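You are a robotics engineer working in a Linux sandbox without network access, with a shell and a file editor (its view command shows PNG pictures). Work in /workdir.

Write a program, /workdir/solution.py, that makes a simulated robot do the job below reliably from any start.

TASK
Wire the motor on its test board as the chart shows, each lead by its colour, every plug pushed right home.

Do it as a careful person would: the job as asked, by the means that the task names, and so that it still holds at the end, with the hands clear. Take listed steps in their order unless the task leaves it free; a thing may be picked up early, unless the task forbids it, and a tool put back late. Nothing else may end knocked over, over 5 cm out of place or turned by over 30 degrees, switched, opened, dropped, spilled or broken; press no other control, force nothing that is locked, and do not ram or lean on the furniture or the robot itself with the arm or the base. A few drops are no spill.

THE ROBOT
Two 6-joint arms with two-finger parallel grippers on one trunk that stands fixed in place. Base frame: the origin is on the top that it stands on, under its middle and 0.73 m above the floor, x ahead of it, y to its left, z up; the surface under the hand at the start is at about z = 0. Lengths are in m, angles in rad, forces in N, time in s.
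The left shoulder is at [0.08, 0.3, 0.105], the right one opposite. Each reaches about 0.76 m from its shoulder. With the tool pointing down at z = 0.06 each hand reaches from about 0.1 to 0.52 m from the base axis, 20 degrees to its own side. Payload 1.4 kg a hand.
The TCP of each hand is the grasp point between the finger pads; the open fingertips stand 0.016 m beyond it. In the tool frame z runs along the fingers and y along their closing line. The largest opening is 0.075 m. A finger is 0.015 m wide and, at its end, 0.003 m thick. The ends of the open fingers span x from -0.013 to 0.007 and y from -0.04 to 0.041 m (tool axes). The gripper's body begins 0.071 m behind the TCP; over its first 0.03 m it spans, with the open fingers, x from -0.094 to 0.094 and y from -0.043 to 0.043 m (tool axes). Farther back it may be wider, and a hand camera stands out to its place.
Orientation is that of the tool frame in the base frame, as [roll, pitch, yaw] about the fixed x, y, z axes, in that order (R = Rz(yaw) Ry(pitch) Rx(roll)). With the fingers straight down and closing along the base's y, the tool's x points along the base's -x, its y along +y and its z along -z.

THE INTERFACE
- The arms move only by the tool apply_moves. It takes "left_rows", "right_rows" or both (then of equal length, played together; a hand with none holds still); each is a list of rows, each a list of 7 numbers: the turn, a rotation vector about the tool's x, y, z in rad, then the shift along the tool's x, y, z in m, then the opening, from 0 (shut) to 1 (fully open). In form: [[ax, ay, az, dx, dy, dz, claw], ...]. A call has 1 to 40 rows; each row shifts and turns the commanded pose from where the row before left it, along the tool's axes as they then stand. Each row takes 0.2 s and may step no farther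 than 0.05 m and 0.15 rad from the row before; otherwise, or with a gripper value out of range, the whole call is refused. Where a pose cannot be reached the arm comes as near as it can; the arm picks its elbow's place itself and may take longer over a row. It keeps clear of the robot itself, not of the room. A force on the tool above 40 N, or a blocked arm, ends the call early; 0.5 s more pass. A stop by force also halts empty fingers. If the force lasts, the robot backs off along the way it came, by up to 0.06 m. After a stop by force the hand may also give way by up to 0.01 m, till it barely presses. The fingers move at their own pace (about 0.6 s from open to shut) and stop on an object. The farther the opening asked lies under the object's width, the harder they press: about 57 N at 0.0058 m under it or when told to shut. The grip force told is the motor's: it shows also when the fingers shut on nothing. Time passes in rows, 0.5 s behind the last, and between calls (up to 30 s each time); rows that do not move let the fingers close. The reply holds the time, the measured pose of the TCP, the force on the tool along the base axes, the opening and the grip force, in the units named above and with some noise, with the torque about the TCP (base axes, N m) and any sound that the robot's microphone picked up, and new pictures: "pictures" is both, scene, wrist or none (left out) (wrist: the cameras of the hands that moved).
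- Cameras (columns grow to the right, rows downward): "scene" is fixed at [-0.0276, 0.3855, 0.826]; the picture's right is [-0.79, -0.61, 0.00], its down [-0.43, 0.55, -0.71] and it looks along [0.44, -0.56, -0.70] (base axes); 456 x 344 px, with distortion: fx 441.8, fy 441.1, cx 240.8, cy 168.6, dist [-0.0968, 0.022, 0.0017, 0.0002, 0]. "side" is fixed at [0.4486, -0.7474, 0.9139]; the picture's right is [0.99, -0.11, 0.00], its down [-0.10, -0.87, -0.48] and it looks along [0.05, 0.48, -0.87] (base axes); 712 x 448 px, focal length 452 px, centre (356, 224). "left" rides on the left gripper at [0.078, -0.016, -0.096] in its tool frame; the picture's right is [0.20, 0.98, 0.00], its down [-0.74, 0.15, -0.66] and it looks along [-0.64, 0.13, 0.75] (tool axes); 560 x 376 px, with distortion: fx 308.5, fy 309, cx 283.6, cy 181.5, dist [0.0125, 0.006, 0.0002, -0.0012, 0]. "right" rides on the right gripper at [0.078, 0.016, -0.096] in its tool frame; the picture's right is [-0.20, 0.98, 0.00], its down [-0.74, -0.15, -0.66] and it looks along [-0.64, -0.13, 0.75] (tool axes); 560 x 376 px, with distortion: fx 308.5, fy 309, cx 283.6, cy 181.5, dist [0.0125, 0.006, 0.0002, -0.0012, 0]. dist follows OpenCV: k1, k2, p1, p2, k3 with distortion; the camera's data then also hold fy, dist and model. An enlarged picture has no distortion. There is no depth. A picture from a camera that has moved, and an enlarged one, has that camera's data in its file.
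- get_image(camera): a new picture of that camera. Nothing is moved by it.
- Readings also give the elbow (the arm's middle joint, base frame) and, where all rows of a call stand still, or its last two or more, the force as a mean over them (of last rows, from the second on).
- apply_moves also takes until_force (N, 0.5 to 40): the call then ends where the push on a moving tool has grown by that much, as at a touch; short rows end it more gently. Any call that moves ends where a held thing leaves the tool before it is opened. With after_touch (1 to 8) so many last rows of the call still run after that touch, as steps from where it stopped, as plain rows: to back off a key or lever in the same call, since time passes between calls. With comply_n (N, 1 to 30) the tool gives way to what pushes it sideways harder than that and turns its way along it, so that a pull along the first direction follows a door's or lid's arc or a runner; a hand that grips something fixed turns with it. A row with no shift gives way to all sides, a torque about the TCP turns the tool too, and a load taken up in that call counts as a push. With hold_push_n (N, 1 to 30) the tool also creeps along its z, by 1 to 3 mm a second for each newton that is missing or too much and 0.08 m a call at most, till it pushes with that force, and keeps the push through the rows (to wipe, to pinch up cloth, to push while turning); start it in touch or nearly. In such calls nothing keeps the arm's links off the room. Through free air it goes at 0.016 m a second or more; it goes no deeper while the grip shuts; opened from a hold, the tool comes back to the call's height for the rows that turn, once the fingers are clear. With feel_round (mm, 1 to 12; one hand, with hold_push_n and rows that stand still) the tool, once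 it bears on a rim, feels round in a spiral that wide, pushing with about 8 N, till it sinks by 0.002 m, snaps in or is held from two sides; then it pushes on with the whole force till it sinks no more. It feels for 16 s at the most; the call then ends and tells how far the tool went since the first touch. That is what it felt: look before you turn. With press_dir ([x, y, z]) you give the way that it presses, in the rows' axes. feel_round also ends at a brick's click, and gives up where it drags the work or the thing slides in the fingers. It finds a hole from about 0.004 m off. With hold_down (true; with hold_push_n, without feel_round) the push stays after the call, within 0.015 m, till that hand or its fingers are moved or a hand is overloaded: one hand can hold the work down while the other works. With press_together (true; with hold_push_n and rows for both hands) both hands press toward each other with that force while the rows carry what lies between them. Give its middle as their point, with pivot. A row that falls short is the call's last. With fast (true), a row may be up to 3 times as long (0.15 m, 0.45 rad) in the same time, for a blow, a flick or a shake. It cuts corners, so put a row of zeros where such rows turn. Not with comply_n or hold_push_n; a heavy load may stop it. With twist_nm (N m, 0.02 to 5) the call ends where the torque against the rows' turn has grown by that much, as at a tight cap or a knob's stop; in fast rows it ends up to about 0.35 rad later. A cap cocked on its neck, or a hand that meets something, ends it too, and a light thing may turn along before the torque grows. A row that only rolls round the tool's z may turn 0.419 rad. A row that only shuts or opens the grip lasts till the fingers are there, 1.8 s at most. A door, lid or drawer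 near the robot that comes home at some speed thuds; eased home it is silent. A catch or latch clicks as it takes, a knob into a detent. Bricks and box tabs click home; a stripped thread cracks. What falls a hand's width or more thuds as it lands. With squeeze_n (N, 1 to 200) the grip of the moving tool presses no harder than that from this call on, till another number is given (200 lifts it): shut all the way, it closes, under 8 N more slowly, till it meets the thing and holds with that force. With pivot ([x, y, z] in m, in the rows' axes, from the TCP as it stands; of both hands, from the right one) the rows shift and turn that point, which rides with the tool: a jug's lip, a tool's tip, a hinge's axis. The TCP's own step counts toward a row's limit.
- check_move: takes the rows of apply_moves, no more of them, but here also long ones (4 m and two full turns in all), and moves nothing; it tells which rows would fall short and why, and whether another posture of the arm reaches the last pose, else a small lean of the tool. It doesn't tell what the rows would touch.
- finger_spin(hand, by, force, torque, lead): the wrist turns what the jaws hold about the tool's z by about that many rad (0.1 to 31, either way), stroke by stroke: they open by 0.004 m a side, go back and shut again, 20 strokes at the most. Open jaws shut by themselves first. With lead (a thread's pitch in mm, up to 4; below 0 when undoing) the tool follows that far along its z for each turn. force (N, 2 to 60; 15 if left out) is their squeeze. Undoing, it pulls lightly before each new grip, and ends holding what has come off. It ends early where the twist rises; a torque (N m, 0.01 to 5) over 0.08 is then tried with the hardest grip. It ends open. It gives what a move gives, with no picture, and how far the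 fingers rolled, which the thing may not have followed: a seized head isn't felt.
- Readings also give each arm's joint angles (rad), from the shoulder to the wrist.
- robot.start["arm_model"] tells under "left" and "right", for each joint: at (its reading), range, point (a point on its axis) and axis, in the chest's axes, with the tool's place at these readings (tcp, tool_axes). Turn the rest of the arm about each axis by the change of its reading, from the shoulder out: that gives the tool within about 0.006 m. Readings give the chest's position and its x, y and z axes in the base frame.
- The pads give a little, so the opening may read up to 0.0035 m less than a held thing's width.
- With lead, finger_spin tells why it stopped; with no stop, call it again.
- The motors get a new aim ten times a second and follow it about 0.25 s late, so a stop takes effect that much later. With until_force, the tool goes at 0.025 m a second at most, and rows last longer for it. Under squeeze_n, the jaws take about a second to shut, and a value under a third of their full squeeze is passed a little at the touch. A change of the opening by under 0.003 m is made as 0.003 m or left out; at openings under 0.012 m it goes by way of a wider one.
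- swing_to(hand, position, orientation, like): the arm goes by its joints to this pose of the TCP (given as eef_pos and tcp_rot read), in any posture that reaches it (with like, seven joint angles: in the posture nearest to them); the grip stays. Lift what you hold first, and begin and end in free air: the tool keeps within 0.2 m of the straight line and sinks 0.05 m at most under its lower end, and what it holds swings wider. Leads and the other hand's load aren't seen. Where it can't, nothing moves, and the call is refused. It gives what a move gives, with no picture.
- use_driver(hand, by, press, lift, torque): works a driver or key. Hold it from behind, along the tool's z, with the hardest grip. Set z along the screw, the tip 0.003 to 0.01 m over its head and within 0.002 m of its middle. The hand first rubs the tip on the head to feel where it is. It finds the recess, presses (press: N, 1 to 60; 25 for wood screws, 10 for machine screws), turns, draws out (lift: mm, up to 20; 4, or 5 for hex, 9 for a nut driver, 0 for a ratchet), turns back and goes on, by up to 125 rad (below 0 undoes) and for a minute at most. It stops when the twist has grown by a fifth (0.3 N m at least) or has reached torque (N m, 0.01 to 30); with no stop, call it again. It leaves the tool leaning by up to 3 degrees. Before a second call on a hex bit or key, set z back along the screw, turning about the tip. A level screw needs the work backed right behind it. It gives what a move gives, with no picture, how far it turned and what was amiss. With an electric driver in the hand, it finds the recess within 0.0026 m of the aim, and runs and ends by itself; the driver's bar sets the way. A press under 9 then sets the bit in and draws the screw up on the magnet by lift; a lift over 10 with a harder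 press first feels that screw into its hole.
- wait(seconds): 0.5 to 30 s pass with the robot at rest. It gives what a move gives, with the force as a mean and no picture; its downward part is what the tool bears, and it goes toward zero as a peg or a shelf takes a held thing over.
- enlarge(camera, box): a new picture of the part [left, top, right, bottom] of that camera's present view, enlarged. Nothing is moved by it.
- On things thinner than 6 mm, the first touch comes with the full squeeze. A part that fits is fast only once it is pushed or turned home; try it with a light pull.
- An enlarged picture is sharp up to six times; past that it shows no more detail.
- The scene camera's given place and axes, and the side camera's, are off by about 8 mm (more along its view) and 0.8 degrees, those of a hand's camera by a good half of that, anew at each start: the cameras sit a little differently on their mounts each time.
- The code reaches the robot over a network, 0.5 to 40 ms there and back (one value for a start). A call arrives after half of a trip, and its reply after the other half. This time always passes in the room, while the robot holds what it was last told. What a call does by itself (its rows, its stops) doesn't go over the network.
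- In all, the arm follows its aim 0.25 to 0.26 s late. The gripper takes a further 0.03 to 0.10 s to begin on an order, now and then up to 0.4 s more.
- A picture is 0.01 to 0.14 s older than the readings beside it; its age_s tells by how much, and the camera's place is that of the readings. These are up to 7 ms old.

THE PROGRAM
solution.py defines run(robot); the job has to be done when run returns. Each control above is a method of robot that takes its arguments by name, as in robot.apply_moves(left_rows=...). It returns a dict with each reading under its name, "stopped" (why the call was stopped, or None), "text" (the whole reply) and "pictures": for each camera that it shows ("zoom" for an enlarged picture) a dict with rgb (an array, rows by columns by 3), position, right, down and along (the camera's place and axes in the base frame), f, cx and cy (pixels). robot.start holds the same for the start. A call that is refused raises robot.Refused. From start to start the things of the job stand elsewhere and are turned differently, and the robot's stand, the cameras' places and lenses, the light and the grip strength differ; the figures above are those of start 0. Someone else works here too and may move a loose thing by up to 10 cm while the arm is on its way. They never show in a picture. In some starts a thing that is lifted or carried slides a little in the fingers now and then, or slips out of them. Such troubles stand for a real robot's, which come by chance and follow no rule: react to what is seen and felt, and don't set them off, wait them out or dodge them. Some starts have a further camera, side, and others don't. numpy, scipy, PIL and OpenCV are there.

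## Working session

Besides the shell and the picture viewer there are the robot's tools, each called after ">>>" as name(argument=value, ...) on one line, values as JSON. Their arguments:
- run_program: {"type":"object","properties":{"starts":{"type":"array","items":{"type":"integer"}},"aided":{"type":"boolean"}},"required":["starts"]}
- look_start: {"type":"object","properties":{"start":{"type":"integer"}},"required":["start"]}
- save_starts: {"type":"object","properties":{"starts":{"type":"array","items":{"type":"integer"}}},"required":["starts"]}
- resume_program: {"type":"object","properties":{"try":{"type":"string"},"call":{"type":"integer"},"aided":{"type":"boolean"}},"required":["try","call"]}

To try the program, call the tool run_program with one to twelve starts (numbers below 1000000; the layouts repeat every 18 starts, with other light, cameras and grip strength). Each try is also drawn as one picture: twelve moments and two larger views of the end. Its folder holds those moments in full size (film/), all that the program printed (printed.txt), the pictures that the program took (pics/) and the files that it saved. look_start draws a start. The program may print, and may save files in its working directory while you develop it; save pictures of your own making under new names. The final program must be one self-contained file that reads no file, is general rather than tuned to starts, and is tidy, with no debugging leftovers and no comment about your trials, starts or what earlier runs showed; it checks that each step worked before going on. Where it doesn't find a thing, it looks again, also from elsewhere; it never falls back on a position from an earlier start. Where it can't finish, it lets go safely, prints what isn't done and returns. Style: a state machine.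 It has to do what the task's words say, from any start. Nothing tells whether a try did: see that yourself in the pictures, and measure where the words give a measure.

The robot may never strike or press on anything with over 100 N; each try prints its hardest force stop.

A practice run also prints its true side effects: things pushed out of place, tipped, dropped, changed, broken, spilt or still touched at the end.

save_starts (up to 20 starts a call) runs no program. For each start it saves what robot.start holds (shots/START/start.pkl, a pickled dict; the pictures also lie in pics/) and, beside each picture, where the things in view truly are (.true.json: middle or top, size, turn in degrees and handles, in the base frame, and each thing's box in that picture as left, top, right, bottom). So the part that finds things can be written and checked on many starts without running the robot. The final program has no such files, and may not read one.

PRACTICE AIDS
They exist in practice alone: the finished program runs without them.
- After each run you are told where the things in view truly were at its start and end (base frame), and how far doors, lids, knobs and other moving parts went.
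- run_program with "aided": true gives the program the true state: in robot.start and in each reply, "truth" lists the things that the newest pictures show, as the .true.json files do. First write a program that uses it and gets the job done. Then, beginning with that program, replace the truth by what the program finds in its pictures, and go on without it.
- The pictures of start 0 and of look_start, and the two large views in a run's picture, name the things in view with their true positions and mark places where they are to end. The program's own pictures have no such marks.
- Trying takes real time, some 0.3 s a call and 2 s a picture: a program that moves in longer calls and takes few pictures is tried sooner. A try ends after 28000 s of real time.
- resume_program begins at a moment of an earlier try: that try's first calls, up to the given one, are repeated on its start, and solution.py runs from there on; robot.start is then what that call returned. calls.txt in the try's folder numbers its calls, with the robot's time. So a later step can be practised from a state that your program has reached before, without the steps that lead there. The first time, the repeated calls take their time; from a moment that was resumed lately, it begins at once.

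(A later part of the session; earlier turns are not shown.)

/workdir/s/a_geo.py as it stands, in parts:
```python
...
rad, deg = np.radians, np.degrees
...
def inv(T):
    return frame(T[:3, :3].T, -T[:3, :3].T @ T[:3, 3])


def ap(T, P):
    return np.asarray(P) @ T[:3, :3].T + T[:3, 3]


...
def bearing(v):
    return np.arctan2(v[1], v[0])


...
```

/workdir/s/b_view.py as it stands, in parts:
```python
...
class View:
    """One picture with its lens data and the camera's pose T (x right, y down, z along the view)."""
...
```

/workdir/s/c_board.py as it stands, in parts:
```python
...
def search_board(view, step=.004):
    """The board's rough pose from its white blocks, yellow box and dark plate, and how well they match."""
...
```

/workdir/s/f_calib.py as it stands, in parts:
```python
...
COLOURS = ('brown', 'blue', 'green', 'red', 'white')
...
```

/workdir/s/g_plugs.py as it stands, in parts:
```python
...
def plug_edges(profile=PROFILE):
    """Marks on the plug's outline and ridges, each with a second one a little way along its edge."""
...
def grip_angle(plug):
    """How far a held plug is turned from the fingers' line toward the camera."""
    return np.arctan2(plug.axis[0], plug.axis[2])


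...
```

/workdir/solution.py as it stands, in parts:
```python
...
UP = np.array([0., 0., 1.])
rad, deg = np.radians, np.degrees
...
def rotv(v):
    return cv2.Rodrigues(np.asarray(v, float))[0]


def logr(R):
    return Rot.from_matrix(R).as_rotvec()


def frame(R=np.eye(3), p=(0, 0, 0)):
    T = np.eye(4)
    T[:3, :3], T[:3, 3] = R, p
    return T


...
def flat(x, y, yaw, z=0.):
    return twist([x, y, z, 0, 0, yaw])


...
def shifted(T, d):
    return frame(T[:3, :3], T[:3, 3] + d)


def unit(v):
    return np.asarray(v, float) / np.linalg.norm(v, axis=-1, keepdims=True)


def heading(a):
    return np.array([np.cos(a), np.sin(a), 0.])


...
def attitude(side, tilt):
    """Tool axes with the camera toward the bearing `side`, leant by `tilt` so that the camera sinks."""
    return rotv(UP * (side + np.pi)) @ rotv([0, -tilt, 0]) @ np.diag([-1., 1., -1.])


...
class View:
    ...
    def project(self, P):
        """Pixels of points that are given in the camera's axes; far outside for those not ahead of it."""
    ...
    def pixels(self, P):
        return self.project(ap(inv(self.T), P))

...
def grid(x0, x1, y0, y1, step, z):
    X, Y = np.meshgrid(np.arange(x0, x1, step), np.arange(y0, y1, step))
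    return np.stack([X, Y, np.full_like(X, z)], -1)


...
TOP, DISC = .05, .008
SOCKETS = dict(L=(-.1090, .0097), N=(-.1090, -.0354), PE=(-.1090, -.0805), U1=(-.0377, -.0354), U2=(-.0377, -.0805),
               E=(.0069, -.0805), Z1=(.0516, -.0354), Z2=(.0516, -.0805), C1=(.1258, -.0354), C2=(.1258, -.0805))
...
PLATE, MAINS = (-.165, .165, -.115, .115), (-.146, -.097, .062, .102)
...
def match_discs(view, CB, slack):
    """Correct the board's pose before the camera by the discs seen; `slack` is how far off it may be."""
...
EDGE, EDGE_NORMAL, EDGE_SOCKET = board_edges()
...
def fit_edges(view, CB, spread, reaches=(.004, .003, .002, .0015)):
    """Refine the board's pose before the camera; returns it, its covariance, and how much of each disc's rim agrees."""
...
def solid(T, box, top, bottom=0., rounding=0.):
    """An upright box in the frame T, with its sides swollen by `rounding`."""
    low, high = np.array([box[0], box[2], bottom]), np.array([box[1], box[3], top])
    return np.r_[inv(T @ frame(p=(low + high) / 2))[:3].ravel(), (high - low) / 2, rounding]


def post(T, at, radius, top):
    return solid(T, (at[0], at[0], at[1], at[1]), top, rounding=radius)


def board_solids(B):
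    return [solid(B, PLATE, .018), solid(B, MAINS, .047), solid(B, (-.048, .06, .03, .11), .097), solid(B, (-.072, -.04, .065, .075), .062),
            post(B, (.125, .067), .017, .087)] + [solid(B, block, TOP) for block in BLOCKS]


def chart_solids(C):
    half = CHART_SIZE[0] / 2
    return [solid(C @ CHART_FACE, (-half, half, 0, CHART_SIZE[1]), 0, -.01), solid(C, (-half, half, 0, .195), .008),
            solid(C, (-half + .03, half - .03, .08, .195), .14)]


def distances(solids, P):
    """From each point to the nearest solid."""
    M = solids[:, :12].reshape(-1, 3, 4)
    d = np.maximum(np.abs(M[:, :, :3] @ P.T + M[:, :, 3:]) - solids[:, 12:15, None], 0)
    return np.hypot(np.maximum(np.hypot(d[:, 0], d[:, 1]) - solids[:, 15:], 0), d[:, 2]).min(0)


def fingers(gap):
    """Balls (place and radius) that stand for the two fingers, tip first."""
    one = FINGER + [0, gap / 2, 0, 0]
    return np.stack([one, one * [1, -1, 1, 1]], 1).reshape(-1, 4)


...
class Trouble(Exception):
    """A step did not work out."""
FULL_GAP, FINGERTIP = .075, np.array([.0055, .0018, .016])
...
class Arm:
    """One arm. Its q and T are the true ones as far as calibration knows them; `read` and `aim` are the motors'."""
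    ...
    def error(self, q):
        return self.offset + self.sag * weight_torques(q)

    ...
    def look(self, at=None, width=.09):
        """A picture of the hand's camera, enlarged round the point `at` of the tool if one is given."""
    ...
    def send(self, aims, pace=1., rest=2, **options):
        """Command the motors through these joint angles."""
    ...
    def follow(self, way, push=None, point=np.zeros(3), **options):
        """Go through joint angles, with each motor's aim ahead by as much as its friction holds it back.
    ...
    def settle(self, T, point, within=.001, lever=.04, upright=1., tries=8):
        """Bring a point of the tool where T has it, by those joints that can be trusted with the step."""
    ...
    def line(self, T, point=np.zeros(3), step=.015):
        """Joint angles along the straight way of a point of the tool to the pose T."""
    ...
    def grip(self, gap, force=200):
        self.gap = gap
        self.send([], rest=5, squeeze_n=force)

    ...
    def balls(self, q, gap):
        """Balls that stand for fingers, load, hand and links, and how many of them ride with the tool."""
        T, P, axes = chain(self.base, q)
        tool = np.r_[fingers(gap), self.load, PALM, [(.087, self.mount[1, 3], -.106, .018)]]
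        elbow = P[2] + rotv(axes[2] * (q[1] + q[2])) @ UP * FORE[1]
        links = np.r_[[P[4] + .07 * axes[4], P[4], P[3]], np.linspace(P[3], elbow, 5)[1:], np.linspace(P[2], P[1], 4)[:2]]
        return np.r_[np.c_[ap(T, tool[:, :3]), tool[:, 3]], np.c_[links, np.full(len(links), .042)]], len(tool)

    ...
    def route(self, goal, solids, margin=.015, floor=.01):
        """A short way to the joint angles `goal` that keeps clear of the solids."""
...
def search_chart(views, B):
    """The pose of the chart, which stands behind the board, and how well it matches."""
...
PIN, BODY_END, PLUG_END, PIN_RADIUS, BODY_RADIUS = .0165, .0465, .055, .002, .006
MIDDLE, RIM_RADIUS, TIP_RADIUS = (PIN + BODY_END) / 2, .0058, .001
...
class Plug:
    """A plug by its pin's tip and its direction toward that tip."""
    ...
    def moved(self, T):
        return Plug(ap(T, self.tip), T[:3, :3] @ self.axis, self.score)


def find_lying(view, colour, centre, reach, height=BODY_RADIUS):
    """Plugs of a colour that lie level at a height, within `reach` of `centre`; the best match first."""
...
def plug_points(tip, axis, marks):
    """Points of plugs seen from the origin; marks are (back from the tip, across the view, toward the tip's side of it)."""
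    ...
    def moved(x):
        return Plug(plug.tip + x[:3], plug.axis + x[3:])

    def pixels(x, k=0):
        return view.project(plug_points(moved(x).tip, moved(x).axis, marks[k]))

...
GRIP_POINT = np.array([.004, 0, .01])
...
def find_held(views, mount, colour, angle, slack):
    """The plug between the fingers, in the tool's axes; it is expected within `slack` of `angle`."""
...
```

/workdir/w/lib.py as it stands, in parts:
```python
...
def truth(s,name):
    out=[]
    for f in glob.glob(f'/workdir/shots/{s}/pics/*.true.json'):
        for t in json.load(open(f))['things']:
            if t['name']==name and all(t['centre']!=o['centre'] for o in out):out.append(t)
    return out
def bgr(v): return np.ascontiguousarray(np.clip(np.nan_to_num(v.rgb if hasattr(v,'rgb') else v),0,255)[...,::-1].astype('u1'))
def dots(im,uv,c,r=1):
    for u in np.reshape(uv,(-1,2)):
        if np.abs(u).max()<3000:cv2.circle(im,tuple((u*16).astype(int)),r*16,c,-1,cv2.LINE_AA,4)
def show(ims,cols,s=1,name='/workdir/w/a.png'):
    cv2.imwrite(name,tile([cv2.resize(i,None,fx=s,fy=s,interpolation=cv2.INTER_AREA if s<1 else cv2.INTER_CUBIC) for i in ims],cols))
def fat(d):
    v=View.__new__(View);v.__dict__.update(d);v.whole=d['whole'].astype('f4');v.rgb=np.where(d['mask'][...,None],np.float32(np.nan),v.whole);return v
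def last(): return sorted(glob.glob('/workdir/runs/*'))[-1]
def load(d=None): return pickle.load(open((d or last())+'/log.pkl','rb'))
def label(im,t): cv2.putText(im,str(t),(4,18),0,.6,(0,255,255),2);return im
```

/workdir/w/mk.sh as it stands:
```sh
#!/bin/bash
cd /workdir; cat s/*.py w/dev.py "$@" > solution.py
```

```bash
cd /workdir; cat w/t.py w/mont.py w/t10.py; ls shots/13/pics; python3 - <<'E'
import sys;sys.path.insert(0,'w')
exec(open('w/lib.py').read())
for s in range(18):
    d=pickle.load(open(f'shots/{s}/start.pkl','rb'))
    sc,B=search_board(View(d['pictures']['scene']))
    print(s,list(d['pictures']),B[:2,3].round(3),round(deg(bearing(B[:,0]))),d['left_eef_pos'],d['right_eef_pos'])
    if s in(0,6,8,13):
        for c in COLOURS:
            print('   ',c,[(np.round(t['centre'][:2],3).tolist(),ap(inv(B),t['centre'])[:2].round(3).tolist()) for t in truth(s,c+' plug')])
E
```

```text
import sys,cv2
sys.path.insert(0,'/workdir/w')
from mont import tile
# usage: t.py out cols scale files...
ims=[cv2.imread(f) for f in sys.argv[4:]]
s=float(sys.argv[3])
ims=[cv2.resize(i,None,fx=s,fy=s,interpolation=cv2.INTER_AREA if s<1 else cv2.INTER_CUBIC) for i in ims]
cv2.imwrite(sys.argv[1],tile(ims,int(sys.argv[2])))
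import pickle,cv2,numpy as np,sys
def tile(ims,cols):
    h=max(i.shape[0] for i in ims);w=max(i.shape[1] for i in ims)
    rows=(len(ims)+cols-1)//cols
    o=np.zeros((rows*h,cols*w,3),np.uint8)
    for k,i in enumerate(ims):
        o[k//cols*h:k//cols*h+i.shape[0],k%cols*w:k%cols*w+i.shape[1]]=i
    return o
if __name__=='__main__':
  for cam in ['scene','side']:
    ims=[]
    for s in range(18):
        d=pickle.load(open(f'shots/{s}/start.pkl','rb'))
        if cam in d['pictures']:
            im=d['pictures'][cam]['rgb'][:,:,::-1].copy()
            cv2.putText(im,str(s),(5,25),0,0.8,(0,255,255),2)
            ims.append(im)
    if cam=='scene':
        cv2.imwrite('w/m_scene_a.png',tile(ims[:9],3));cv2.imwrite('w/m_scene_b.png',tile(ims[9:],3))
    else:
        print(len(ims));cv2.imwrite('w/m_side.png',tile(ims[:6],2))
exec(open('w/lib.py').read())
class Rb:pass
def grasps(arm,plug,S):
    out=[]
    for flip in(0,np.pi):
      for yaw in(0,-15,15):
        for side in range(-50,51,5):
          for tilt in range(-40,61,10):
            out.append((abs(side)*1.5+abs(tilt)*.7+abs(yaw)*2+5*(flip>0),flip,yaw,side,tilt))
    for c,flip,yaw,side,tilt in sorted(out):
        a=bearing(plug.axis)+rad(yaw);R=rotv(heading(a)*rad(side))@attitude(a+flip,rad(tilt));q=arm.reach(frame(R,plug.at(.036)-R@GRIP_POINT))
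        if q is not None and arm.room(q,S,.026,-.02)>.008:return f'{"pc"[int(flip>0)]}{yaw:+d}/{side:+d}/{tilt:+d}'
    return '-----'
for s in range(18):
    rb=Rb();rb.start=d=pickle.load(open(f'shots/{s}/start.pkl','rb'));v=View(d['pictures']['scene']);sc,B=search_board(v)
    t=truth(s,'motor test board');B0=B
    sc,C=search_chart([v],B)
    if t:B=flat(*t[0]['centre'][:2],rad(t[0]['yaw']));C=B@inv(B0)@C
    t=truth(s,'wiring chart')
    if t:C1=flat(*t[0]['centre'][:2],rad(t[0]['yaw']))@flat(0,-.0965,0);e=(inv(C1)@C);print('   chart err',e[:2,3],deg(bearing(e[:,0])).round(1));B=C1@inv(C)@B;C=C1
    S=np.array(board_solids(B)+chart_solids(C));arms=sorted([Arm(rb,h) for h in('left','right')],key=lambda a:np.linalg.norm(a.base-B[:3,3]));o=[]
    for c in('green','brown','red'):
        ps=truth(s,c+' plug');l=truth(s,c+' lead')
        for p in ps:
            ax=unit((np.mean([q['centre'] for q in ps],0)-l[0]['centre'])*[1,1,0]) if l else -B[:3,0]
            pl=Plug(np.array(p['centre'])+.0275*ax,ax);o.append(c[0]+' '+grasps(arms[0],pl,S)+('|'+grasps(arms[1],pl,S) if arms[0].hand=='left' and c!='red' else ''))
    print(s,arms[0].hand[0],round(sc,2),'  '.join(o))
000_left.json
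000_left.png
000_left.true.json
000_right.json
000_right.png
000_right.true.json
000_scene.json
000_scene.png
000_scene.true.json
000_side.json
000_side.png
000_side.true.json
0 ['scene', 'right', 'left', 'side'] [ 0.358 -0.148] -48 [0.309, 0.295, 0.2922] [0.398, -0.2951, 0.1222]
    brown [([0.597, -0.26], [0.243, 0.103]), ([0.621, -0.233], [0.239, 0.139])]
    blue [([0.357, -0.451], [0.225, -0.203]), ([0.372, -0.418], [0.21, -0.17])]
    green [([0.657, -0.118], [0.178, 0.242]), ([0.69, -0.103], [0.189, 0.277])]
    red [([0.53, -0.297], [0.226, 0.028]), ([0.555, -0.272], [0.224, 0.063])]
    white [([0.476, -0.354], [0.232, -0.05]), ([0.505, -0.334], [0.237, -0.015])]
1 ['scene', 'right', 'left', 'side'] [0.286 0.168] -88 [0.3974, 0.2948, 0.1138] [0.3982, -0.2947, 0.1222]
2 ['scene', 'right', 'left', 'side'] [0.29  0.168] -84 [0.3975, 0.2944, 0.119] [0.3972, -0.2947, 0.1255]
3 ['scene', 'right', 'left', 'side'] [ 0.346 -0.168] -48 [0.3102, 0.2955, 0.18] [0.398, -0.2944, 0.1218]
4 ['scene', 'right', 'left', 'side'] [0.29  0.172] -96 [0.3976, 0.2941, 0.1056] [0.3978, -0.2951, 0.1253]
5 ['scene', 'right', 'left', 'side'] [ 0.342 -0.116] -44 [0.3091, 0.2943, 0.1802] [0.3979, -0.2943, 0.1216]
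6 ['scene', 'right', 'left', 'side'] [ 0.282 -0.172] -88 [0.398, 0.2944, 0.1093] [0.1864, -0.6297, 0.1174]
    brown [([0.386, -0.48], [0.311, 0.093]), ([0.423, -0.48], [0.313, 0.13])]
    blue [([0.143, -0.406], [0.229, -0.147])]
    green [([0.538, -0.394], [0.231, 0.248]), ([0.574, -0.396], [0.234, 0.284])]
    red [([0.396, -0.41], [0.242, 0.106]), ([0.431, -0.403], [0.236, 0.141])]
    white [([0.235, -0.446], [0.272, -0.057]), ([0.27, -0.44], [0.267, -0.021])]
7 ['scene', 'right', 'left', 'side'] [ 0.346 -0.152] -48 [0.3095, 0.2954, 0.1797] [0.1579, -0.5386, 0.1263]
8 ['scene', 'right', 'left', 'side'] [0.314 0.112] -80 [0.3982, 0.2944, 0.1083] [0.3973, -0.2943, 0.1216]
    brown [([0.439, -0.189], [0.318, 0.071]), ([0.473, -0.193], [0.328, 0.104])]
    blue [([0.209, -0.118], [0.208, -0.143]), ([0.244, -0.11], [0.206, -0.107])]
    green [([0.546, -0.195], [0.343, 0.175]), ([0.569, -0.21], [0.361, 0.195])]
    red [([0.371, -0.154], [0.272, 0.01]), ([0.407, -0.152], [0.276, 0.046])]
    white [([0.301, -0.174], [0.279, -0.062]), ([0.337, -0.175], [0.287, -0.027])]
9 ['scene', 'right', 'left', 'side'] [0.33  0.136] -84 [0.3973, 0.2945, 0.1147] [0.3978, -0.294, 0.1222]
10 ['scene', 'right', 'left', 'side'] [0.262 0.168] -84 [0.3977, 0.294, 0.1148] [0.3982, -0.2945, 0.1221]
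11 ['scene', 'right', 'left', 'side'] [0.266 0.176] -84 [0.3974, 0.2948, 0.1143] [0.3978, -0.2957, 0.1221]
12 ['scene', 'right', 'left', 'side'] [0.362 0.14 ] -92 [0.3978, 0.2948, 0.1144] [0.3984, -0.2945, 0.1222]
13 ['scene', 'right', 'left', 'side'] [0.282 0.14 ] -92 [0.3979, 0.2949, 0.1142] [0.3986, -0.2951, 0.122]
    brown [([0.396, -0.154], [0.29, 0.124]), ([0.432, -0.157], [0.292, 0.16])]
    blue [([0.134, -0.103], [0.248, -0.139]), ([0.167, -0.09], [0.234, -0.107])]
    green [([0.486, -0.156], [0.289, 0.214]), ([0.52, -0.147], [0.279, 0.248])]
    red [([0.343, -0.082], [0.22, 0.069]), ([0.379, -0.083], [0.219, 0.105])]
    white [([0.227, -0.1], [0.242, -0.047]), ([0.262, -0.102], [0.243, -0.012])]
14 ['scene', 'right', 'left', 'side'] [0.266 0.168] -96 [0.3976, 0.2944, 0.1141] [0.3982, -0.2947, 0.122]
15 ['scene', 'right', 'left', 'side'] [0.298 0.132] -88 [0.3973, 0.2949, 0.1146] [0.3983, -0.295, 0.1223]
16 ['scene', 'right', 'left', 'side'] [0.294 0.12 ] -92 [0.3979, 0.2942, 0.1161] [0.3974, -0.2945, 0.1232]
17 ['scene', 'right', 'left', 'side'] [0.246 0.164] -84 [0.3956, 0.2945, 0.1079] [0.3976, -0.2952, 0.1276]
```

>>> look_start(start=8)

```text
t: 0.0
left_eef_pos: [0.3982, 0.2944, 0.1083]
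left_tcp_rot: [-3.127, -0.01, -3.135]
left_contact_force: [-0.2, -0.6, 0.1]
left_wrist_torque: [0.01, -0.03, -0.02]
left_finger_gap: 0.0749
left_gripper_force: 0.0
left_joint angles: [0.007, 0.44, 0.0, 1.354, 1.358, 1.557, 0.014]
left_elbow: [0.1918, 0.299, 0.344]
right_eef_pos: [0.3973, -0.2943, 0.1216]
right_tcp_rot: [3.13, -0.025, 3.137]
right_contact_force: [-0.4, -1.2, 0.2]
right_wrist_torque: [-0.01, 0.0, 0.01]
right_finger_gap: 0.0749
right_gripper_force: 0.1
right_joint angles: [0.009, 0.452, 0.0, 1.285, 1.428, 1.557, 0.014]
right_elbow: [0.1951, -0.299, 0.342]
chest position: [-0.0, 0.0, 0.1048]
chest axes: [[1.0, 0.0, 0.0], [0.0, 1.0, 0.0], [0.0, 0.0, 1.0]]
pictures: runs/023_start8/pics/000_scene.png, runs/023_start8/pics/000_right.png, runs/023_start8/pics/000_left.png, runs/023_start8/pics/000_side.png
```

View /workdir/runs/023_start8/pics/000_side.png

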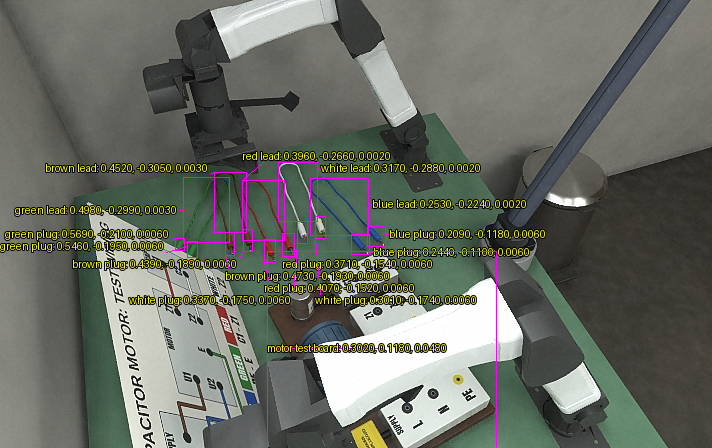

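View /workdir/start0/pics/000_side.png

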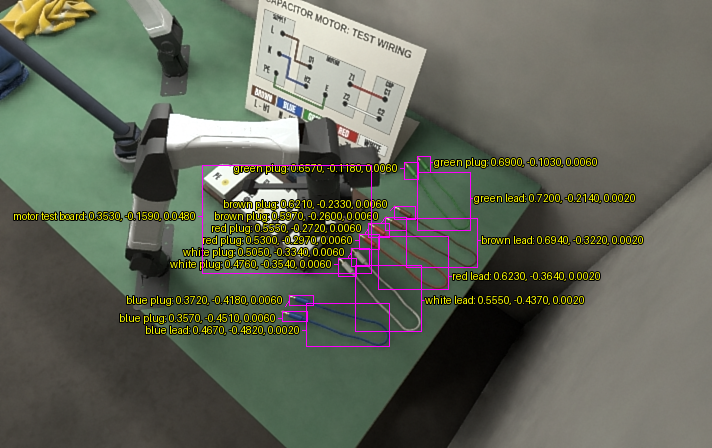

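View /workdir/runs/023_start8/pics/000_scene.png

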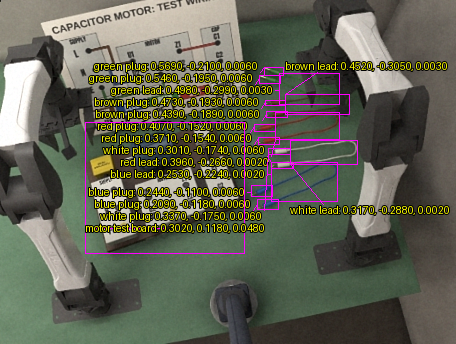

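```bash
cd /workdir; cat > s/h_plans.py <<'E'


# ------------------------------------------------------------------- plans
GRIP_BACK, PIN_LENGTH, LEAD_REACH = .037, .0168, .33
OPEN_TO_LOOK, OPEN_TO_PASS = .045, .028
WORK_ANGLE, FLAT_ANGLE, UPRIGHT_ANGLE = rad(18), rad(78), rad(13)


def held_plug(angle, ahead=GRIP_BACK):
    axis = np.array([np.sin(angle), 0, np.cos(angle)])
    return Plug(GRIP_POINT + ahead * axis, axis)


def plug_balls(plug):
    return np.c_[plug.at(np.array([.003, .023, .033, .043])), [.003, .007, .007, .007]]


def plug_solid(plug):
    middle = plug.at(MIDDLE)
    return solid(flat(*middle[:2], bearing(plug.axis)), (-.02, .028, 0, 0), middle[2] + .004, rounding=.005)


def camera_pose(arm, target, side, tilt, distance):
    """The tool's pose that has `target` in the picture a little above the fingertips."""
    R = attitude(side, tilt)
    return frame(R, target - R @ (distance * unit([-.4, 0, .92]) + arm.mount[:3, 3]))


def in_sight(eye, target, solids):
    return distances(solids, target + np.linspace(.04, .9, 40)[:, None] * (eye - target)).min() > 0


def vantage(arm, target, solids, used=(), distance=.24):
    """Joint angles from which the hand's camera sees `target`, away from the eyes already `used`."""
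    options = []
    for turn in np.arange(-1.5, 1.6, .3):
        for tilt in np.arange(-.1, .9, .1):
            for far in distance * np.array([.75, 1, 1.3, 1.7]):
                T = camera_pose(arm, target, bearing(arm.base - target) + turn, tilt, far)
                eye = ap(T, arm.mount[:3, 3])
                apart = min([np.linalg.norm(eye - other) for other in used] + [.15])
                options.append((tilt + .15 * abs(turn) + 4 * abs(far - distance) - 8 * apart, T, eye))
    for _, T, eye in sorted(options, key=lambda option: option[0]):
        q = arm.reach(T, .06)
        if q is not None and T[2, 3] > .09 and arm.room(q, solids, OPEN_TO_LOOK) > .025 and in_sight(eye, target, solids):
            return q
    raise Trouble('no place to look from')


class Grasp:
    """A way to take a lying plug: its pin toward the camera (+1) or away (-1), and the tool's skew, roll and tilt."""

    def __init__(self, way, skew, roll, tilt):
        self.way, self.skew, self.roll, self.tilt = way, rad(skew), rad(roll), rad(tilt)
        self.cost = 1.5 * abs(roll) + .7 * abs(tilt - 5) + 1.2 * abs(skew) + 8 * (way < 0)
        self.firm = abs(roll) <= 15 and abs(skew) <= 12 and abs(tilt) <= 35
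        self.gap = OPEN_TO_PASS + .03 * abs(self.skew)

    def pose(self, plug):
        along = bearing(plug.axis) + self.skew
        R = rotv(heading(along) * self.roll) @ attitude(along + np.pi * (self.way < 0), self.tilt)
        return frame(R, plug.at(GRIP_BACK) - R @ GRIP_POINT)


GRASPS = sorted((Grasp(way, skew, roll, tilt) for way in (1, -1) for skew in range(-36, 37, 12) for roll in range(-40, 41, 5)
                 for tilt in range(-35, 46, 5)), key=lambda grasp: (not grasp.firm, grasp.cost))


def plan_grasp(arm, plug, solids, firm=False):
    """The best way for this arm to take a lying plug, or None."""
    for grasp in GRASPS:
        if firm and not grasp.firm:
            break
        T = grasp.pose(plug)
        q = arm.reach(T, .05)
        if q is not None and arm.reach(shifted(T, -.03 * T[:3, 2])) is not None and arm.room(q, solids, grasp.gap, -.02) > .003:
            return grasp
    return None


def pivot_poses(corner, toward, held):
    """Tool poses that rear a held plug up about its tip, which rests in a corner that lies ahead along `toward`."""
    angle, length = grip_angle(held), (held.tip - GRIP_POINT) @ held.axis - PIN_RADIUS
    way = np.sign(angle - WORK_ANGLE)
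    tilt = np.clip(angle - way * FLAT_ANGLE, 0, rad(35))
    poses = []
    for lean, tilt in np.linspace((way * (angle - tilt), tilt), (UPRIGHT_ANGLE, WORK_ANGLE - way * UPRIGHT_ANGLE), 12):
        R = attitude(bearing(way * toward), tilt)
        poses.append(frame(R, corner + length * (UP * np.cos(lean) - toward * np.sin(lean)) - R @ GRIP_POINT))
    return poses


def plan_pivot(arm, held, B, solids, near):
    """A place at the foot of the board's plate, close to `near`, where the held plug can be reared: its way ahead and poses."""
    x0, x1, y0, y1 = np.array(PLATE) + PIN_RADIUS * np.array([-1, 1, -1, 1])
    sites = [(x, y, turn) for x, turn in ((x0, 0), (x1, np.pi)) for y in np.arange(y0 + .015, y1 - .04, .015)]
    sites += [(x, y0, np.pi / 2) for x in np.arange(x0 + .02, x1 - .015, .015)]
    best = (np.inf, None)
    for x, y, turn in sites:
        corner = ap(B, [x, y, PIN_RADIUS])
        for skew in rad([0, -15, 15]):
            toward = B[:3, :3] @ heading(turn + skew)
            cost = np.linalg.norm(corner - .05 * toward - near) + .25 * abs(skew)
            if cost > best[0]:
                continue
            poses = pivot_poses(corner, toward, held)
            way = [arm.reach(T, .06) for T in poses[::2] + poses[-1:]]
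            if all(q is not None for q in way):
                room = min(arm.room(q, solids, floor=-.01) for q in way)
                cost += 10 * max(.008 - room, 0)
                if room > .002 and cost < best[0]:
                    best = (cost, (toward, poses))
    if best[1] is None:
        raise Trouble('no place to rear the plug')
    return best[1]


def plugging_pose(held, hole, up, side):
    """The tool's pose that has the held plug along `up` with its tip at `hole`, and the camera toward the bearing `side`."""
    R = attitude(side, grip_angle(held))
    R = rotv(np.cross(R @ held.axis, -up)) @ R
    return frame(R, hole - R @ held.tip)


def plan_plugging(arm, held, hole, solids):
    """The bearing of the camera for putting the held plug into a socket; None if the plug is held too much askew."""
    best = (np.inf, None)
    for turn in rad(np.arange(-100, 101, 10)):
        side = bearing(arm.base - hole) + turn
        way = [arm.reach(plugging_pose(held, hole + height * UP, UP, side), .07) for height in (.02, -PIN_LENGTH)]
        if all(q is not None for q in way):
            room = arm.room(way[1], solids, OPEN_TO_PASS)
            cost = abs(turn) + 100 * max(.012 - room, 0)
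            if room > .001 and cost < best[0]:
                best = (cost, side)
    return best[1]
E
cat > s/i_job.py <<'E'


# ------------------------------------------------------------------ the job
ORDER = ('blue', 'white', 'red', 'brown', 'green')
IN_HAND = np.array([.012, 0, .03])


class Job:
    """The state machine. Each state is a method that returns the next one, or raises Trouble."""

    def __init__(self, robot):
        self.robot = robot
        self.arms = [Arm(robot, hand) for hand in ('left', 'right')]
        self.arm = self.worker = self.B = self.C = self.wiring = self.held = None
        self.calibrated, self.views, self.seated, self.loose = [], [], {}, {}
        self.setbacks = 0

    # ---- what stands in the room
    def other(self):
        return self.arms[self.arm is self.arms[0]]

    def solids(self, wires=.09):
        """All that the moving arm must keep clear of; seated plugs count up to the height `wires`."""
        other = self.other()
        solids = [post(np.eye(4), (.02, 0), .045, 1.), post(np.eye(4), other.base, .07, .17)] + board_solids(self.B)
        solids += [solid(self.B, (-.28, .28, .125, .45), .28)] if self.C is None else chart_solids(self.C)
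        solids += [solid(frame(p=(x, y, z)), (-r, r, -r, r), r, -r) for x, y, z, r in other.balls(other.q, FULL_GAP)[0][::-2]]
        return np.array(solids + [post(self.B, SOCKETS[name], BODY_RADIUS, wires) for name in self.seated])

    def clutter(self, but=None):
        """The solids together with the loose plugs."""
        plugs = [plug for plugs in self.loose.values() for plug in plugs
                 if but is None or np.linalg.norm(plug.at(MIDDLE) - but.at(MIDDLE)) > .012]
        return np.array([*self.solids(), *map(plug_solid, plugs)])

    def hole(self, name):
        return ap(self.B, [*SOCKETS[name], TOP])

    def travel(self, q, floor=.02, pace=1., rest=3):
        if q is None:
            raise Trouble('a place is out of reach')
        self.arm.follow(self.arm.route(q, self.solids(.12), floor=floor), pace=pace, rest=rest)

    def hold(self, plug):
        self.held = plug
        self.arm.load = np.zeros((0, 4)) if plug is None else plug_balls(plug)

    def use(self, arm):
        """Make this the moving arm, after the other one has been put out of its way."""
        if arm is not self.arm:
            self.arm = self.arms[arm is self.arms[0]]
            if arm is not self.worker or ap(inv(self.B), self.arm.T[:3, 3])[0] > 0:
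                self.park()
            self.arm = arm
        if arm not in self.calibrated:
            self.calibrate()

    def park(self):
        q = np.array([self.arm.q[0], -.55, .35, 1., 0, 0])
        self.travel(q, rest=0)
        self.travel(np.r_[np.sign(self.arm.base[1]) * .6, q[1:]])

    # ---- seeing
    def calibrate(self):
        """Look at the board from many sides, and learn from that how the arm's readings err."""
        arm, start, rng, sights, views = self.arm, self.B, np.random.default_rng(0), [], []
        arm.gap = FULL_GAP
        while len(sights) < 8:
            if len(views) > 24:
                raise Trouble('the board is not seen well enough')
            solids, wary, options = self.solids(.16), len(sights) < 2, []
            for _ in range(600):
                target = ap(self.B, [rng.uniform(-.1, .12), rng.uniform(-.1, -.03), TOP])
                q = arm.reach(camera_pose(arm, target, bearing(arm.base - target) + rng.uniform(-1.7, 1.7), rng.uniform(0, .7),
                                          rng.uniform(.28 if wary else .19, .42)), .1)
                if q is not None and arm.room(q, solids, floor=.08) > (.03 if wary else .02):
                    novelty = min([np.linalg.norm((q - read) * [2, 1, 1, 1, 2, 1]) for read, _ in views] + [9])
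                    options.append((novelty - .4 * np.linalg.norm(q - arm.q), q))
            if not options:
                raise Trouble('no place to look at the board from')
            arm.follow(arm.route(max(options, key=lambda option: option[0])[1], solids, .03 if wary else .015, .06), rest=4)
            view = arm.look()
            views.append((arm.read, view))
            CB = match_discs(view, inv(view.T) @ self.B, .06 if len(sights) < 3 else .025)
            if CB is not None:
                CB, covariance, rims = fit_edges(view, CB, .01)
                if (rims > .6).sum() >= 3:
                    sights.append((arm.read, view, CB, covariance))
                    self.B, misfit, tips = calibrate(arm, sights, start, .002 if self.calibrated else .015)
        P('cal', arm.hand, len(views), round(misfit, 2), tips, deg(arm.offset), self.B[:2, 3], deg(bearing(self.B[:, 0])))  #D
        for read, view in views:
            view.T = arm.pose(read + arm.error(read + arm.offset)) @ arm.mount
            self.views.append(view)
        if self.calibrated:
            self.B = start
        self.calibrated.append(arm)

    def spot(self, view, colour, centre, reach):
        """The loose plugs of a colour that a picture shows near a place."""
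        solids = self.solids()
        return [plug for plug in find_lying(view, colour, centre, reach)
                if plug.score > 1.25 and in_sight(view.T[:3, 3], plug.at(MIDDLE), solids)]

    def measure_held(self, angle, slack):
        """Find the plug between the fingers."""
        if self.arm.span < .008:
            raise Trouble('the plug is gone from the fingers')
        plug = find_held([self.arm.look(IN_HAND, .1)], self.arm.mount, self.colour, angle, slack)
        P('  held', plug.tip * 1000, round(deg(grip_angle(plug)), 1), round(deg(plug.axis[1]), 1), round(plug.score, 2)); keep('held', self, held=(plug.tip, plug.axis), angle=angle, slack=slack)  #D
        return plug if plug.score > .4 else None

    def board_here(self):
        """The board's pose as the hand's camera has it now."""
        view = self.arm.look()
        CB, covariance, rims = fit_edges(view, inv(view.T) @ self.B, .004)
        if (rims > .6).sum() < 2:
            CB = match_discs(view, inv(view.T) @ self.B, .02)
            if CB is not None:
                CB, covariance, rims = fit_edges(view, CB, .004)
        keep('board', self, CB=CB)  #D
        if (rims > .6).sum() < 2:
            raise Trouble('the sockets are not seen')
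        P('  board', (ap(view.T @ CB, [*SOCKETS[self.socket], TOP]) - self.hole(self.socket)) * 1000, deg(logr((view.T @ CB @ inv(self.B))[:3, :3])), rims)  #D
        return view.T @ CB

    # ---- the states
    def find_board(self):
        score, self.B = search_board(View(self.robot.start['pictures']['scene']))
        self.worker = min(self.arms, key=lambda arm: np.linalg.norm(arm.base - self.B[:3, 3]))
        self.use(self.worker)
        return self.read_chart

    def read_chart(self):
        score, C = search_chart(self.views, self.B)
        self.wiring = read_chart(self.views, C)
        P('chart', round(score, 2), ap(C, [0, .0965, 0]), deg(bearing(C[:, 0])), self.wiring)  #D
        if self.wiring is None:
            raise Trouble('the chart is not read')
        self.C = C
        return self.choose

    def choose(self):
        for self.colour in ORDER:
            ends = sorted(self.wiring[self.colour], key=lambda name: -SOCKETS[name][0])
            for self.socket in ends:
                if self.socket not in self.seated:
                    self.anchor = next((self.hole(name) + .05 * UP for name in ends if name in self.seated), None)
                    return self.seek
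        return self.finish

    def seek(self):
        self.use(self.worker)
        arm, used = self.arm, []
        arm.gap = FULL_GAP
        places = [plug.at(MIDDLE) for plug in self.loose.get(self.colour, [])][:1]
        places += list(ap(self.B, [(.27, y, 0) for y in (0, .17, -.15)] * 2))
        for place in places:
            self.travel(vantage(arm, place, self.solids(.16), used), floor=.06)
            view = arm.look()
            used.append(view.T[:3, 3])
            for colour in COLOURS:
                plugs = self.spot(view, colour, place, .25)[:sum(name not in self.seated for name in self.wiring[colour])]
                self.loose[colour] = plugs or ([] if colour == self.colour else self.loose.get(colour, []))
            keep('seek', self, loose={c: [(p.tip, p.axis, p.score) for p in ps] for c, ps in self.loose.items()})  #D
            if self.loose[self.colour]:
                return self.plan
        raise Trouble(f'no loose {self.colour} plug is seen')

    def plan(self):
        for arm in (self.worker, self.other()):
            options = [(plan_grasp(arm, plug, self.clutter(plug) if arm is self.worker else np.array(board_solids(self.B) + chart_solids(self.C))), plug) for plug in self.loose[self.colour]]
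            options = [option for option in options if option[0]]
            if options:
                self.grasp, self.plug = min(options, key=lambda option: (not option[0].firm, option[0].cost))
                P('  plan', arm.hand, ap(inv(self.B), self.plug.at(MIDDLE)), round(deg(bearing(self.B[:3, :3].T @ self.plug.axis))), round(self.plug.score, 2), self.grasp.way, deg([self.grasp.skew, self.grasp.roll, self.grasp.tilt]))  #D
                if self.grasp.firm or arm is not self.worker or self.other().hand == 'left':
                    self.use(arm)
                    return self.pick
        raise Trouble(f'the {self.colour} plug is out of reach')

    def pick(self):
        arm, plug, grasp = self.arm, self.plug, self.grasp
        arm.gap = OPEN_TO_LOOK
        for back, reach in ((.07, .1), (.03, .05)):
            T = grasp.pose(plug)
            T = shifted(T, -back * T[:3, 2])
            if back > .05:
                self.travel(arm.lean(T))
            else:
                arm.follow(arm.line(T), pace=.6, rest=3)
            seen = self.spot(arm.look(), self.colour, plug.at(MIDDLE), reach + .03)
            keep('pick', self, loose={self.colour: [(p.tip, p.axis, p.score) for p in seen]})  #D
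            seen = min(seen, key=lambda other: np.linalg.norm(other.tip - plug.tip), default=None)
            if seen is None or np.linalg.norm(seen.at(MIDDLE) - plug.at(MIDDLE)) > reach / 3 or seen.axis @ plug.axis < .9:
                raise Trouble('the plug is not where it was')
            P('  lying', (seen.at(MIDDLE) - plug.at(MIDDLE)) * 1000, round(deg(bearing(seen.axis) - bearing(plug.axis))), round(seen.score, 2))  #D
            plug = seen
        T = grasp.pose(plug)
        arm.gap = grasp.gap
        arm.settle(shifted(T, -.014 * T[:3, 2]), GRIP_POINT, .002, upright=.5)
        arm.follow(arm.line(shifted(T, -.002 * UP), step=.005), push=-2 * UP, pace=.3)
        arm.grip(0)
        lying = plug.moved(inv(arm.T))
        P('  grip', arm.span, lying.at(GRIP_BACK) * 1000, deg(grip_angle(lying)))  #D
        if not .008 < arm.span < .0135:
            raise Trouble('the grip missed the plug')
        self.hold(held_plug(grip_angle(lying), np.clip((lying.tip - GRIP_POINT) @ lying.axis, .03, .044) if grasp.firm else GRIP_BACK))
        self.loose[self.colour].remove(self.plug)
        arm.follow(arm.line(shifted(arm.T, .035 * UP)), pace=.5)
        film(self)  #D
        return self.rear if grasp.firm and arm is self.worker else self.lay

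    def lay(self):
        """Put the plug down where the working arm can take it well."""
        arm, options = self.arm, []
        clutter = self.clutter()
        for at in ap(self.B, grid(.23, .31, -.15, .1, .03, BODY_RADIUS).reshape(-1, 3)):
            for turn in rad(np.arange(-60, 61, 30)):
                axis = self.B[:3, :3] @ heading(np.pi + turn)
                plug = Plug(at + MIDDLE * axis, axis)
                crowding = max(.04 - distances(clutter, plug.at(np.array([0, .03, .06]))).min(), 0)
                options.append((np.linalg.norm(at - ap(self.B, [.25, 0, 0])) + .1 * abs(turn) + 10 * crowding, plug))
        way = np.sign(grip_angle(self.held))
        for _, plug in sorted(options, key=lambda option: option[0]):
            for tilt in (0, 10, 20):
                T = Grasp(way, 0, 0, tilt).pose(plug)
                angle = grip_angle(self.held) - way * np.pi / 2 - rad(tilt)
                T = shifted(T, (.003 + abs(np.sin(angle)) * (GRIP_BACK if way * angle < 0 else .018)) * UP)
                q = arm.reach(T)
                if q is not None and arm.room(q, self.solids(), OPEN_TO_PASS, -.02) > .005:
                    self.travel(arm.lean(shifted(T, .04 * UP)), pace=.6, rest=0)
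                    arm.follow(arm.line(T), pace=.4)
                    self.loose[self.colour].insert(0, plug)
                    self.let_go()
                    film(self)  #D
                    return self.seek
        raise Trouble('no place to lay the plug')

    def let_go(self):
        self.arm.grip(OPEN_TO_PASS)
        self.hold(None)
        self.arm.follow(self.arm.line(shifted(self.arm.T, .05 * unit(UP - self.arm.T[:3, 2]))), pace=.5, rest=3)

    def rear(self):
        """Turn the plug between the lightly shut fingers, with its tip against the foot of the plate."""
        arm, held = self.arm, self.held
        near = self.anchor if self.anchor is not None else (self.loose[self.colour] + [self.plug])[0].at(MIDDLE)
        self.hold(None)
        try:
            toward, poses = plan_pivot(arm, held, self.B, self.clutter(), near)
        finally:
            self.hold(held)
        P('  site', ap(inv(self.B), ap(poses[0], held.tip)), round(deg(bearing(self.B[:3, :3].T @ toward))))  #D
        self.travel(arm.lean(shifted(poses[0], .035 * UP - .012 * toward)), floor=.01, pace=.7, rest=0)
        start = shifted(poses[0], .003 * UP - .008 * toward)
        arm.follow(arm.line(start), pace=.5)
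        arm.settle(start, held.tip, .002, tries=3)
        arm.follow(arm.line(shifted(poses[0], .001 * UP), step=.004), push=2 * toward, point=held.tip, pace=.3)
        film(self)  #D
        arm.grip(0, 1)
        arm.follow([arm.lean(T, GRIP_POINT) for T in poses[1:]], push=[2.5 * toward - k * UP for k in np.linspace(.3, 1, len(poses) - 1)],
                   point=GRIP_POINT, pace=.3)
        arm.grip(0)
        film(self)  #D
        self.hold(held_plug(WORK_ANGLE))
        arm.follow(arm.line(shifted(arm.T, .03 * UP - .025 * toward)), pace=.5, rest=3)
        held = self.measure_held(WORK_ANGLE, rad(25))
        if held is None:
            raise Trouble('the plug in the hand is not seen')
        self.hold(held)
        return self.aim

    def aim(self):
        arm, hole = self.arm, self.hole(self.socket)
        side = plan_plugging(arm, self.held, hole, self.solids())
        if side is None:
            raise Trouble('the plug is held askew')
        self.travel(arm.lean(plugging_pose(self.held, hole + .05 * UP, UP, side)), floor=.04, pace=.7, rest=0)
        arm.follow(arm.line(plugging_pose(self.held, hole + .015 * UP, UP, side), self.held.tip), pace=.5, rest=3)
        self.hold(self.measure_held(grip_angle(self.held), rad(6)) or self.held)
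        board = self.board_here()
        self.mouth, self.up = ap(board, [*SOCKETS[self.socket], TOP]), board[:3, 2]
        self.goal = plugging_pose(self.held, self.mouth, self.up, side)
        arm.follow(arm.line(shifted(self.goal, .005 * self.up), self.held.tip, .004), pace=.3)
        miss = arm.settle(shifted(self.goal, .003 * self.up), self.held.tip, .0008, upright=.3)
        P('  aimed', round(miss * 1000, 1), self.off())  #D
        return self.enter

    def off(self):  #D
        return (self.arm.miss(self.goal, self.held.tip, 57.3) * [1000, 1000, 1000, 1, 1, 1]).round(1)  #D

    def depth(self):
        return (self.mouth - ap(self.arm.T, self.held.tip)) @ self.up

    def enter(self):
        arm = self.arm
        arm.follow(arm.line(shifted(self.goal, -.005 * self.up), self.held.tip, .003), push=-2 * self.up, point=self.held.tip, pace=.2)
        P('  enter', self.off())  #D
        arm.look(IN_HAND, .1); keep('enter', self)  #D
        if self.depth() < .0035:
            try:
                arm.send([], rest=3, hold_push_n=12, feel_round=4, press_dir=self.held.axis.tolist())
            except Trouble as why:  #D
                P('  ', why)  #D
            P('  feel', self.off(), arm.reply['text'][-400:])  #D
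            arm.aim = None
        return self.press

    def press(self):
        arm, snapped = self.arm, False
        for force in (8, 13, 17, 20, 24):
            heard = arm.follow([arm.q], push=-force * self.up, point=self.held.tip, pace=.3)
            P('  press', force, self.off(), 'snap' in heard)  #D
            if snapped:
                break
            snapped = 'snap' in heard
        arm.follow([arm.q], pace=.3)
        self.let_go()
        self.seated[self.socket] = self.colour
        arm.look(ap(inv(arm.T), self.hole(self.socket) + .02 * UP), .09); keep('seated', self)  #D
        film(self)  #D
        return self.choose

    def finish(self):
        self.park()
        return None

    def recover(self, why):
        self.setbacks += 1
        if self.setbacks > 6 or self.wiring is None:
            print('Not done:', why)
            return None
        if self.held is not None:
            return None
        self.let_go()
        return self.choose


def run(robot):
    job = Job(robot)
    state = job.find_board
    while state:
        P(state.__name__, getattr(job, 'colour', ''), getattr(job, 'socket', ''), 'call', robot.calls)  #D
        try:
            state = state()
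        except Trouble as why:
            P('TROUBLE', why); film(job)  #D
            state = job.recover(why)
E
cat > w/dev.py <<'E'


# ======================= DEV ONLY
import pickle,time,traceback
np.set_printoptions(precision=3,suppress=True,linewidth=190)
LOG=open('log.txt','w');REC=[];LAST=[None];FILM=[0]
def P(*a): print(*a,file=LOG,flush=True)
def save(): pickle.dump(REC,open('log.pkl','wb'))
def slim(v):
    d=dict(v.__dict__);d['mask']=np.isnan(v.rgb[...,0]);d['whole']=v.whole.astype('u1');del d['rgb'];return d
_look=Arm.look
def _look2(self,*a,**k):
    LAST[0]=_look(self,*a,**k);return LAST[0]
Arm.look=_look2
def keep(tag,job,**k):
    a=job.arm;REC.append(dict(tag=tag,v=slim(LAST[0]),mount=a.mount,T=a.T,span=a.span,B=job.B,C=job.C,colour=getattr(job,'colour',None),socket=getattr(job,'socket',None),seated=dict(job.seated),hand=a.hand,**k))
def film(job,half=.33):
    r=job.robot;cam='side' if 'side' in r.start['pictures'] and job.worker.hand=='right' else 'scene'
    v=View(r.start['pictures'][cam]);pt=ap(job.B,[.1,0,.05]);u,w=v.pixels(pt);h=min(v.f[0]*half/np.linalg.norm(pt-v.T[:3,3]),v.size[0]/2);H=h*2/3
    u=np.clip(u,h,v.size[0]-h);w=np.clip(w,H,v.size[1]-H)
    im=np.asarray(r.enlarge(camera=cam,box=[int(u-h),int(w-H),int(u+h),int(w+H)])['pictures']['zoom']['rgb']).astype('u1')
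    import sys
    REC.append(dict(tag='film',im=im,text=f"{FILM[0]} {sys._getframe(1).f_code.co_name} {getattr(job,'socket','')}"));FILM[0]+=1
class Counted:
    def __init__(s,r): s.r=r;s.calls=0;s.start=r.start;s.Refused=r.Refused
    def __getattr__(s,n):
        f=getattr(s.r,n)
        def g(**k):
            s.calls+=1;return f(**k)
        return g
_run=run
def run(robot):
    try:_run(Counted(robot))
    except Exception:P(traceback.format_exc())
    finally:P('cpu',time.process_time());save()
E
cat > w/f.py <<'E'
# f.py run tag(s) cols scale [first [count]]
exec(open('/workdir/w/lib.py').read())
a=sys.argv;d=last() if a[1]=='-' else glob.glob(f'/workdir/runs/{a[1]}*')[0];R=[r for r in load(d) if r['tag'] in a[2].split(',')]
sel=list(enumerate(R))
if len(a)>5:
    sel=[sel[int(i)] for i in a[5].split(',') if i] if ',' in a[5] else sel[int(a[5]):][:int(a[6]) if len(a)>6 else 99]
ims=[]
for n,r in sel:
    if r['tag']=='film':ims.append(label(np.ascontiguousarray(r['im'][...,::-1]),r['text']));continue
    v=fat(r['v']);im=bgr(v.whole)
    for c,ps in r.get('loose',{}).items():
        for tip,ax,sc in ps:
            uv=v.pixels(np.array([tip,tip-.055*ax]));dots(im,uv[0],(0,255,255),2);dots(im,uv[1],(255,0,255),2);cv2.putText(im,f'{c[:2]}{sc:.1f}',tuple(uv[1].astype(int)),0,.45,(0,255,255),1)
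    if 'held' in r:
        p=Plug(*r['held']).moved(inv(r['mount']));dots(im,v.project(plug_points(p.tip,p.axis,plug_edges()[0])),(0,255,255))
    if r.get('CB') is not None:dots(im,v.project(ap(r['CB'],EDGE)),(255,0,255))
    ims.append(label(im,f"{n} {r['tag']} {r['socket']}"))
print(d,len(R));show(ims,int(a[3]),float(a[4]))
E
w/mk.sh; python3 -c "
import os;os.chdir('/tmp');exec(open('/workdir/solution.py').read());print(len(GRASPS))"
```

```text
4046
```

>>> run_program(starts=[13])

```text
start 13: the program ran to its end; ended at 78 s after 47 calls; force stops 0; side effects: tb blue lead b is still touched; picture: runs/024_start13/film.png
truly, at the start (base frame, m): brown lead middle [0.406, -0.268, 0.002]; brown plug middle [0.396, -0.154, 0.006], turned 2.0 degrees; brown plug middle [0.432, -0.157, 0.006], turned -2.0 degrees; blue lead middle [0.194, -0.201, 0.003]; blue plug middle [0.134, -0.103, 0.006], turned 23.0 degrees; blue plug middle [0.167, -0.09, 0.006], turned 21.0 degrees; green lead middle [0.532, -0.261, 0.002]; green plug middle [0.486, -0.156, 0.006], turned 21.0 degrees; green plug middle [0.52, -0.147, 0.006], turned 17.0 degrees; red lead middle [0.359, -0.196, 0.002]; red plug middle [0.343, -0.082, 0.006], turned 62.0 degrees; red plug middle [0.379, -0.083, 0.006], turned 173.0 degrees; white lead middle [0.239, -0.214, 0.003]; white plug middle [0.227, -0.1, 0.006], turned 1.0 degrees; white plug middle [0.262, -0.102, 0.006], turned -3.0 degrees; motor test board middle [0.292, 0.136, 0.048], turned -90.0 degrees
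truly, at the end (base frame, m): brown lead middle [0.406, -0.268, 0.002]; brown plug middle [0.396, -0.154, 0.006], turned 2.0 degrees; brown plug middle [0.432, -0.157, 0.006], turned -2.0 degrees; blue lead middle [0.181, -0.172, 0.025]; blue plug middle [0.119, -0.071, 0.006], turned 20.0 degrees; blue plug middle [0.195, -0.073, 0.061], turned 63.0 degrees; green lead middle [0.532, -0.261, 0.002]; green plug middle [0.486, -0.156, 0.006], turned 21.0 degrees; green plug middle [0.52, -0.147, 0.006], turned 17.0 degrees; red lead middle [0.359, -0.196, 0.002]; red plug middle [0.343, -0.082, 0.006], turned 62.0 degrees; red plug middle [0.379, -0.083, 0.006], turned 173.0 degrees; white lead middle [0.231, -0.206, 0.005]; white plug middle [0.232, -0.089, 0.007], turned 27.0 degrees; white plug middle [0.263, -0.101, 0.006], turned -2.0 degrees; motor test board middle [0.292, 0.136, 0.048], turned -90.0 degrees
```

```bash
cd /workdir; cat runs/024*/log.txt; python3 w/f.py - film,seek,pick 3 .8
```

```text
find_board   call 0
cal left 8 0.92 True [-0.764 -0.047 -1.375 -0.967 -0.077  0.038] [0.297 0.131] -91.59261855985905
read_chart   call 20
chart 0.77 [0.576 0.124 0.   ] -88.84242114323109 {'brown': ['L', 'U1'], 'blue': ['N', 'U2'], 'green': ['PE', 'E'], 'red': ['C1', 'Z1'], 'white': ['Z2', 'C2']}
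choose   call 20
seek blue U2 call 20
plan blue U2 call 26
  plan left [ 0.232 -0.124  0.006] -158 1.64 1 [0. 0. 5.]
pick blue U2 call 26
  lying [1. 0. 0.] 0 1.88
  lying [2. 1. 0.] 0 1.78
  grip 0.0105 [-4.277  1.054 11.187] 94.74386533847479
rear blue U2 call 36
  site [ 0.165 -0.102  0.002] 180
  held [-1.828  2.254 43.28 ] -7.7 1.4 0.44
aim blue U2 call 46
TROUBLE the plug is held askew
cpu 11.029775077
/workdir/runs/024_start13 9
```

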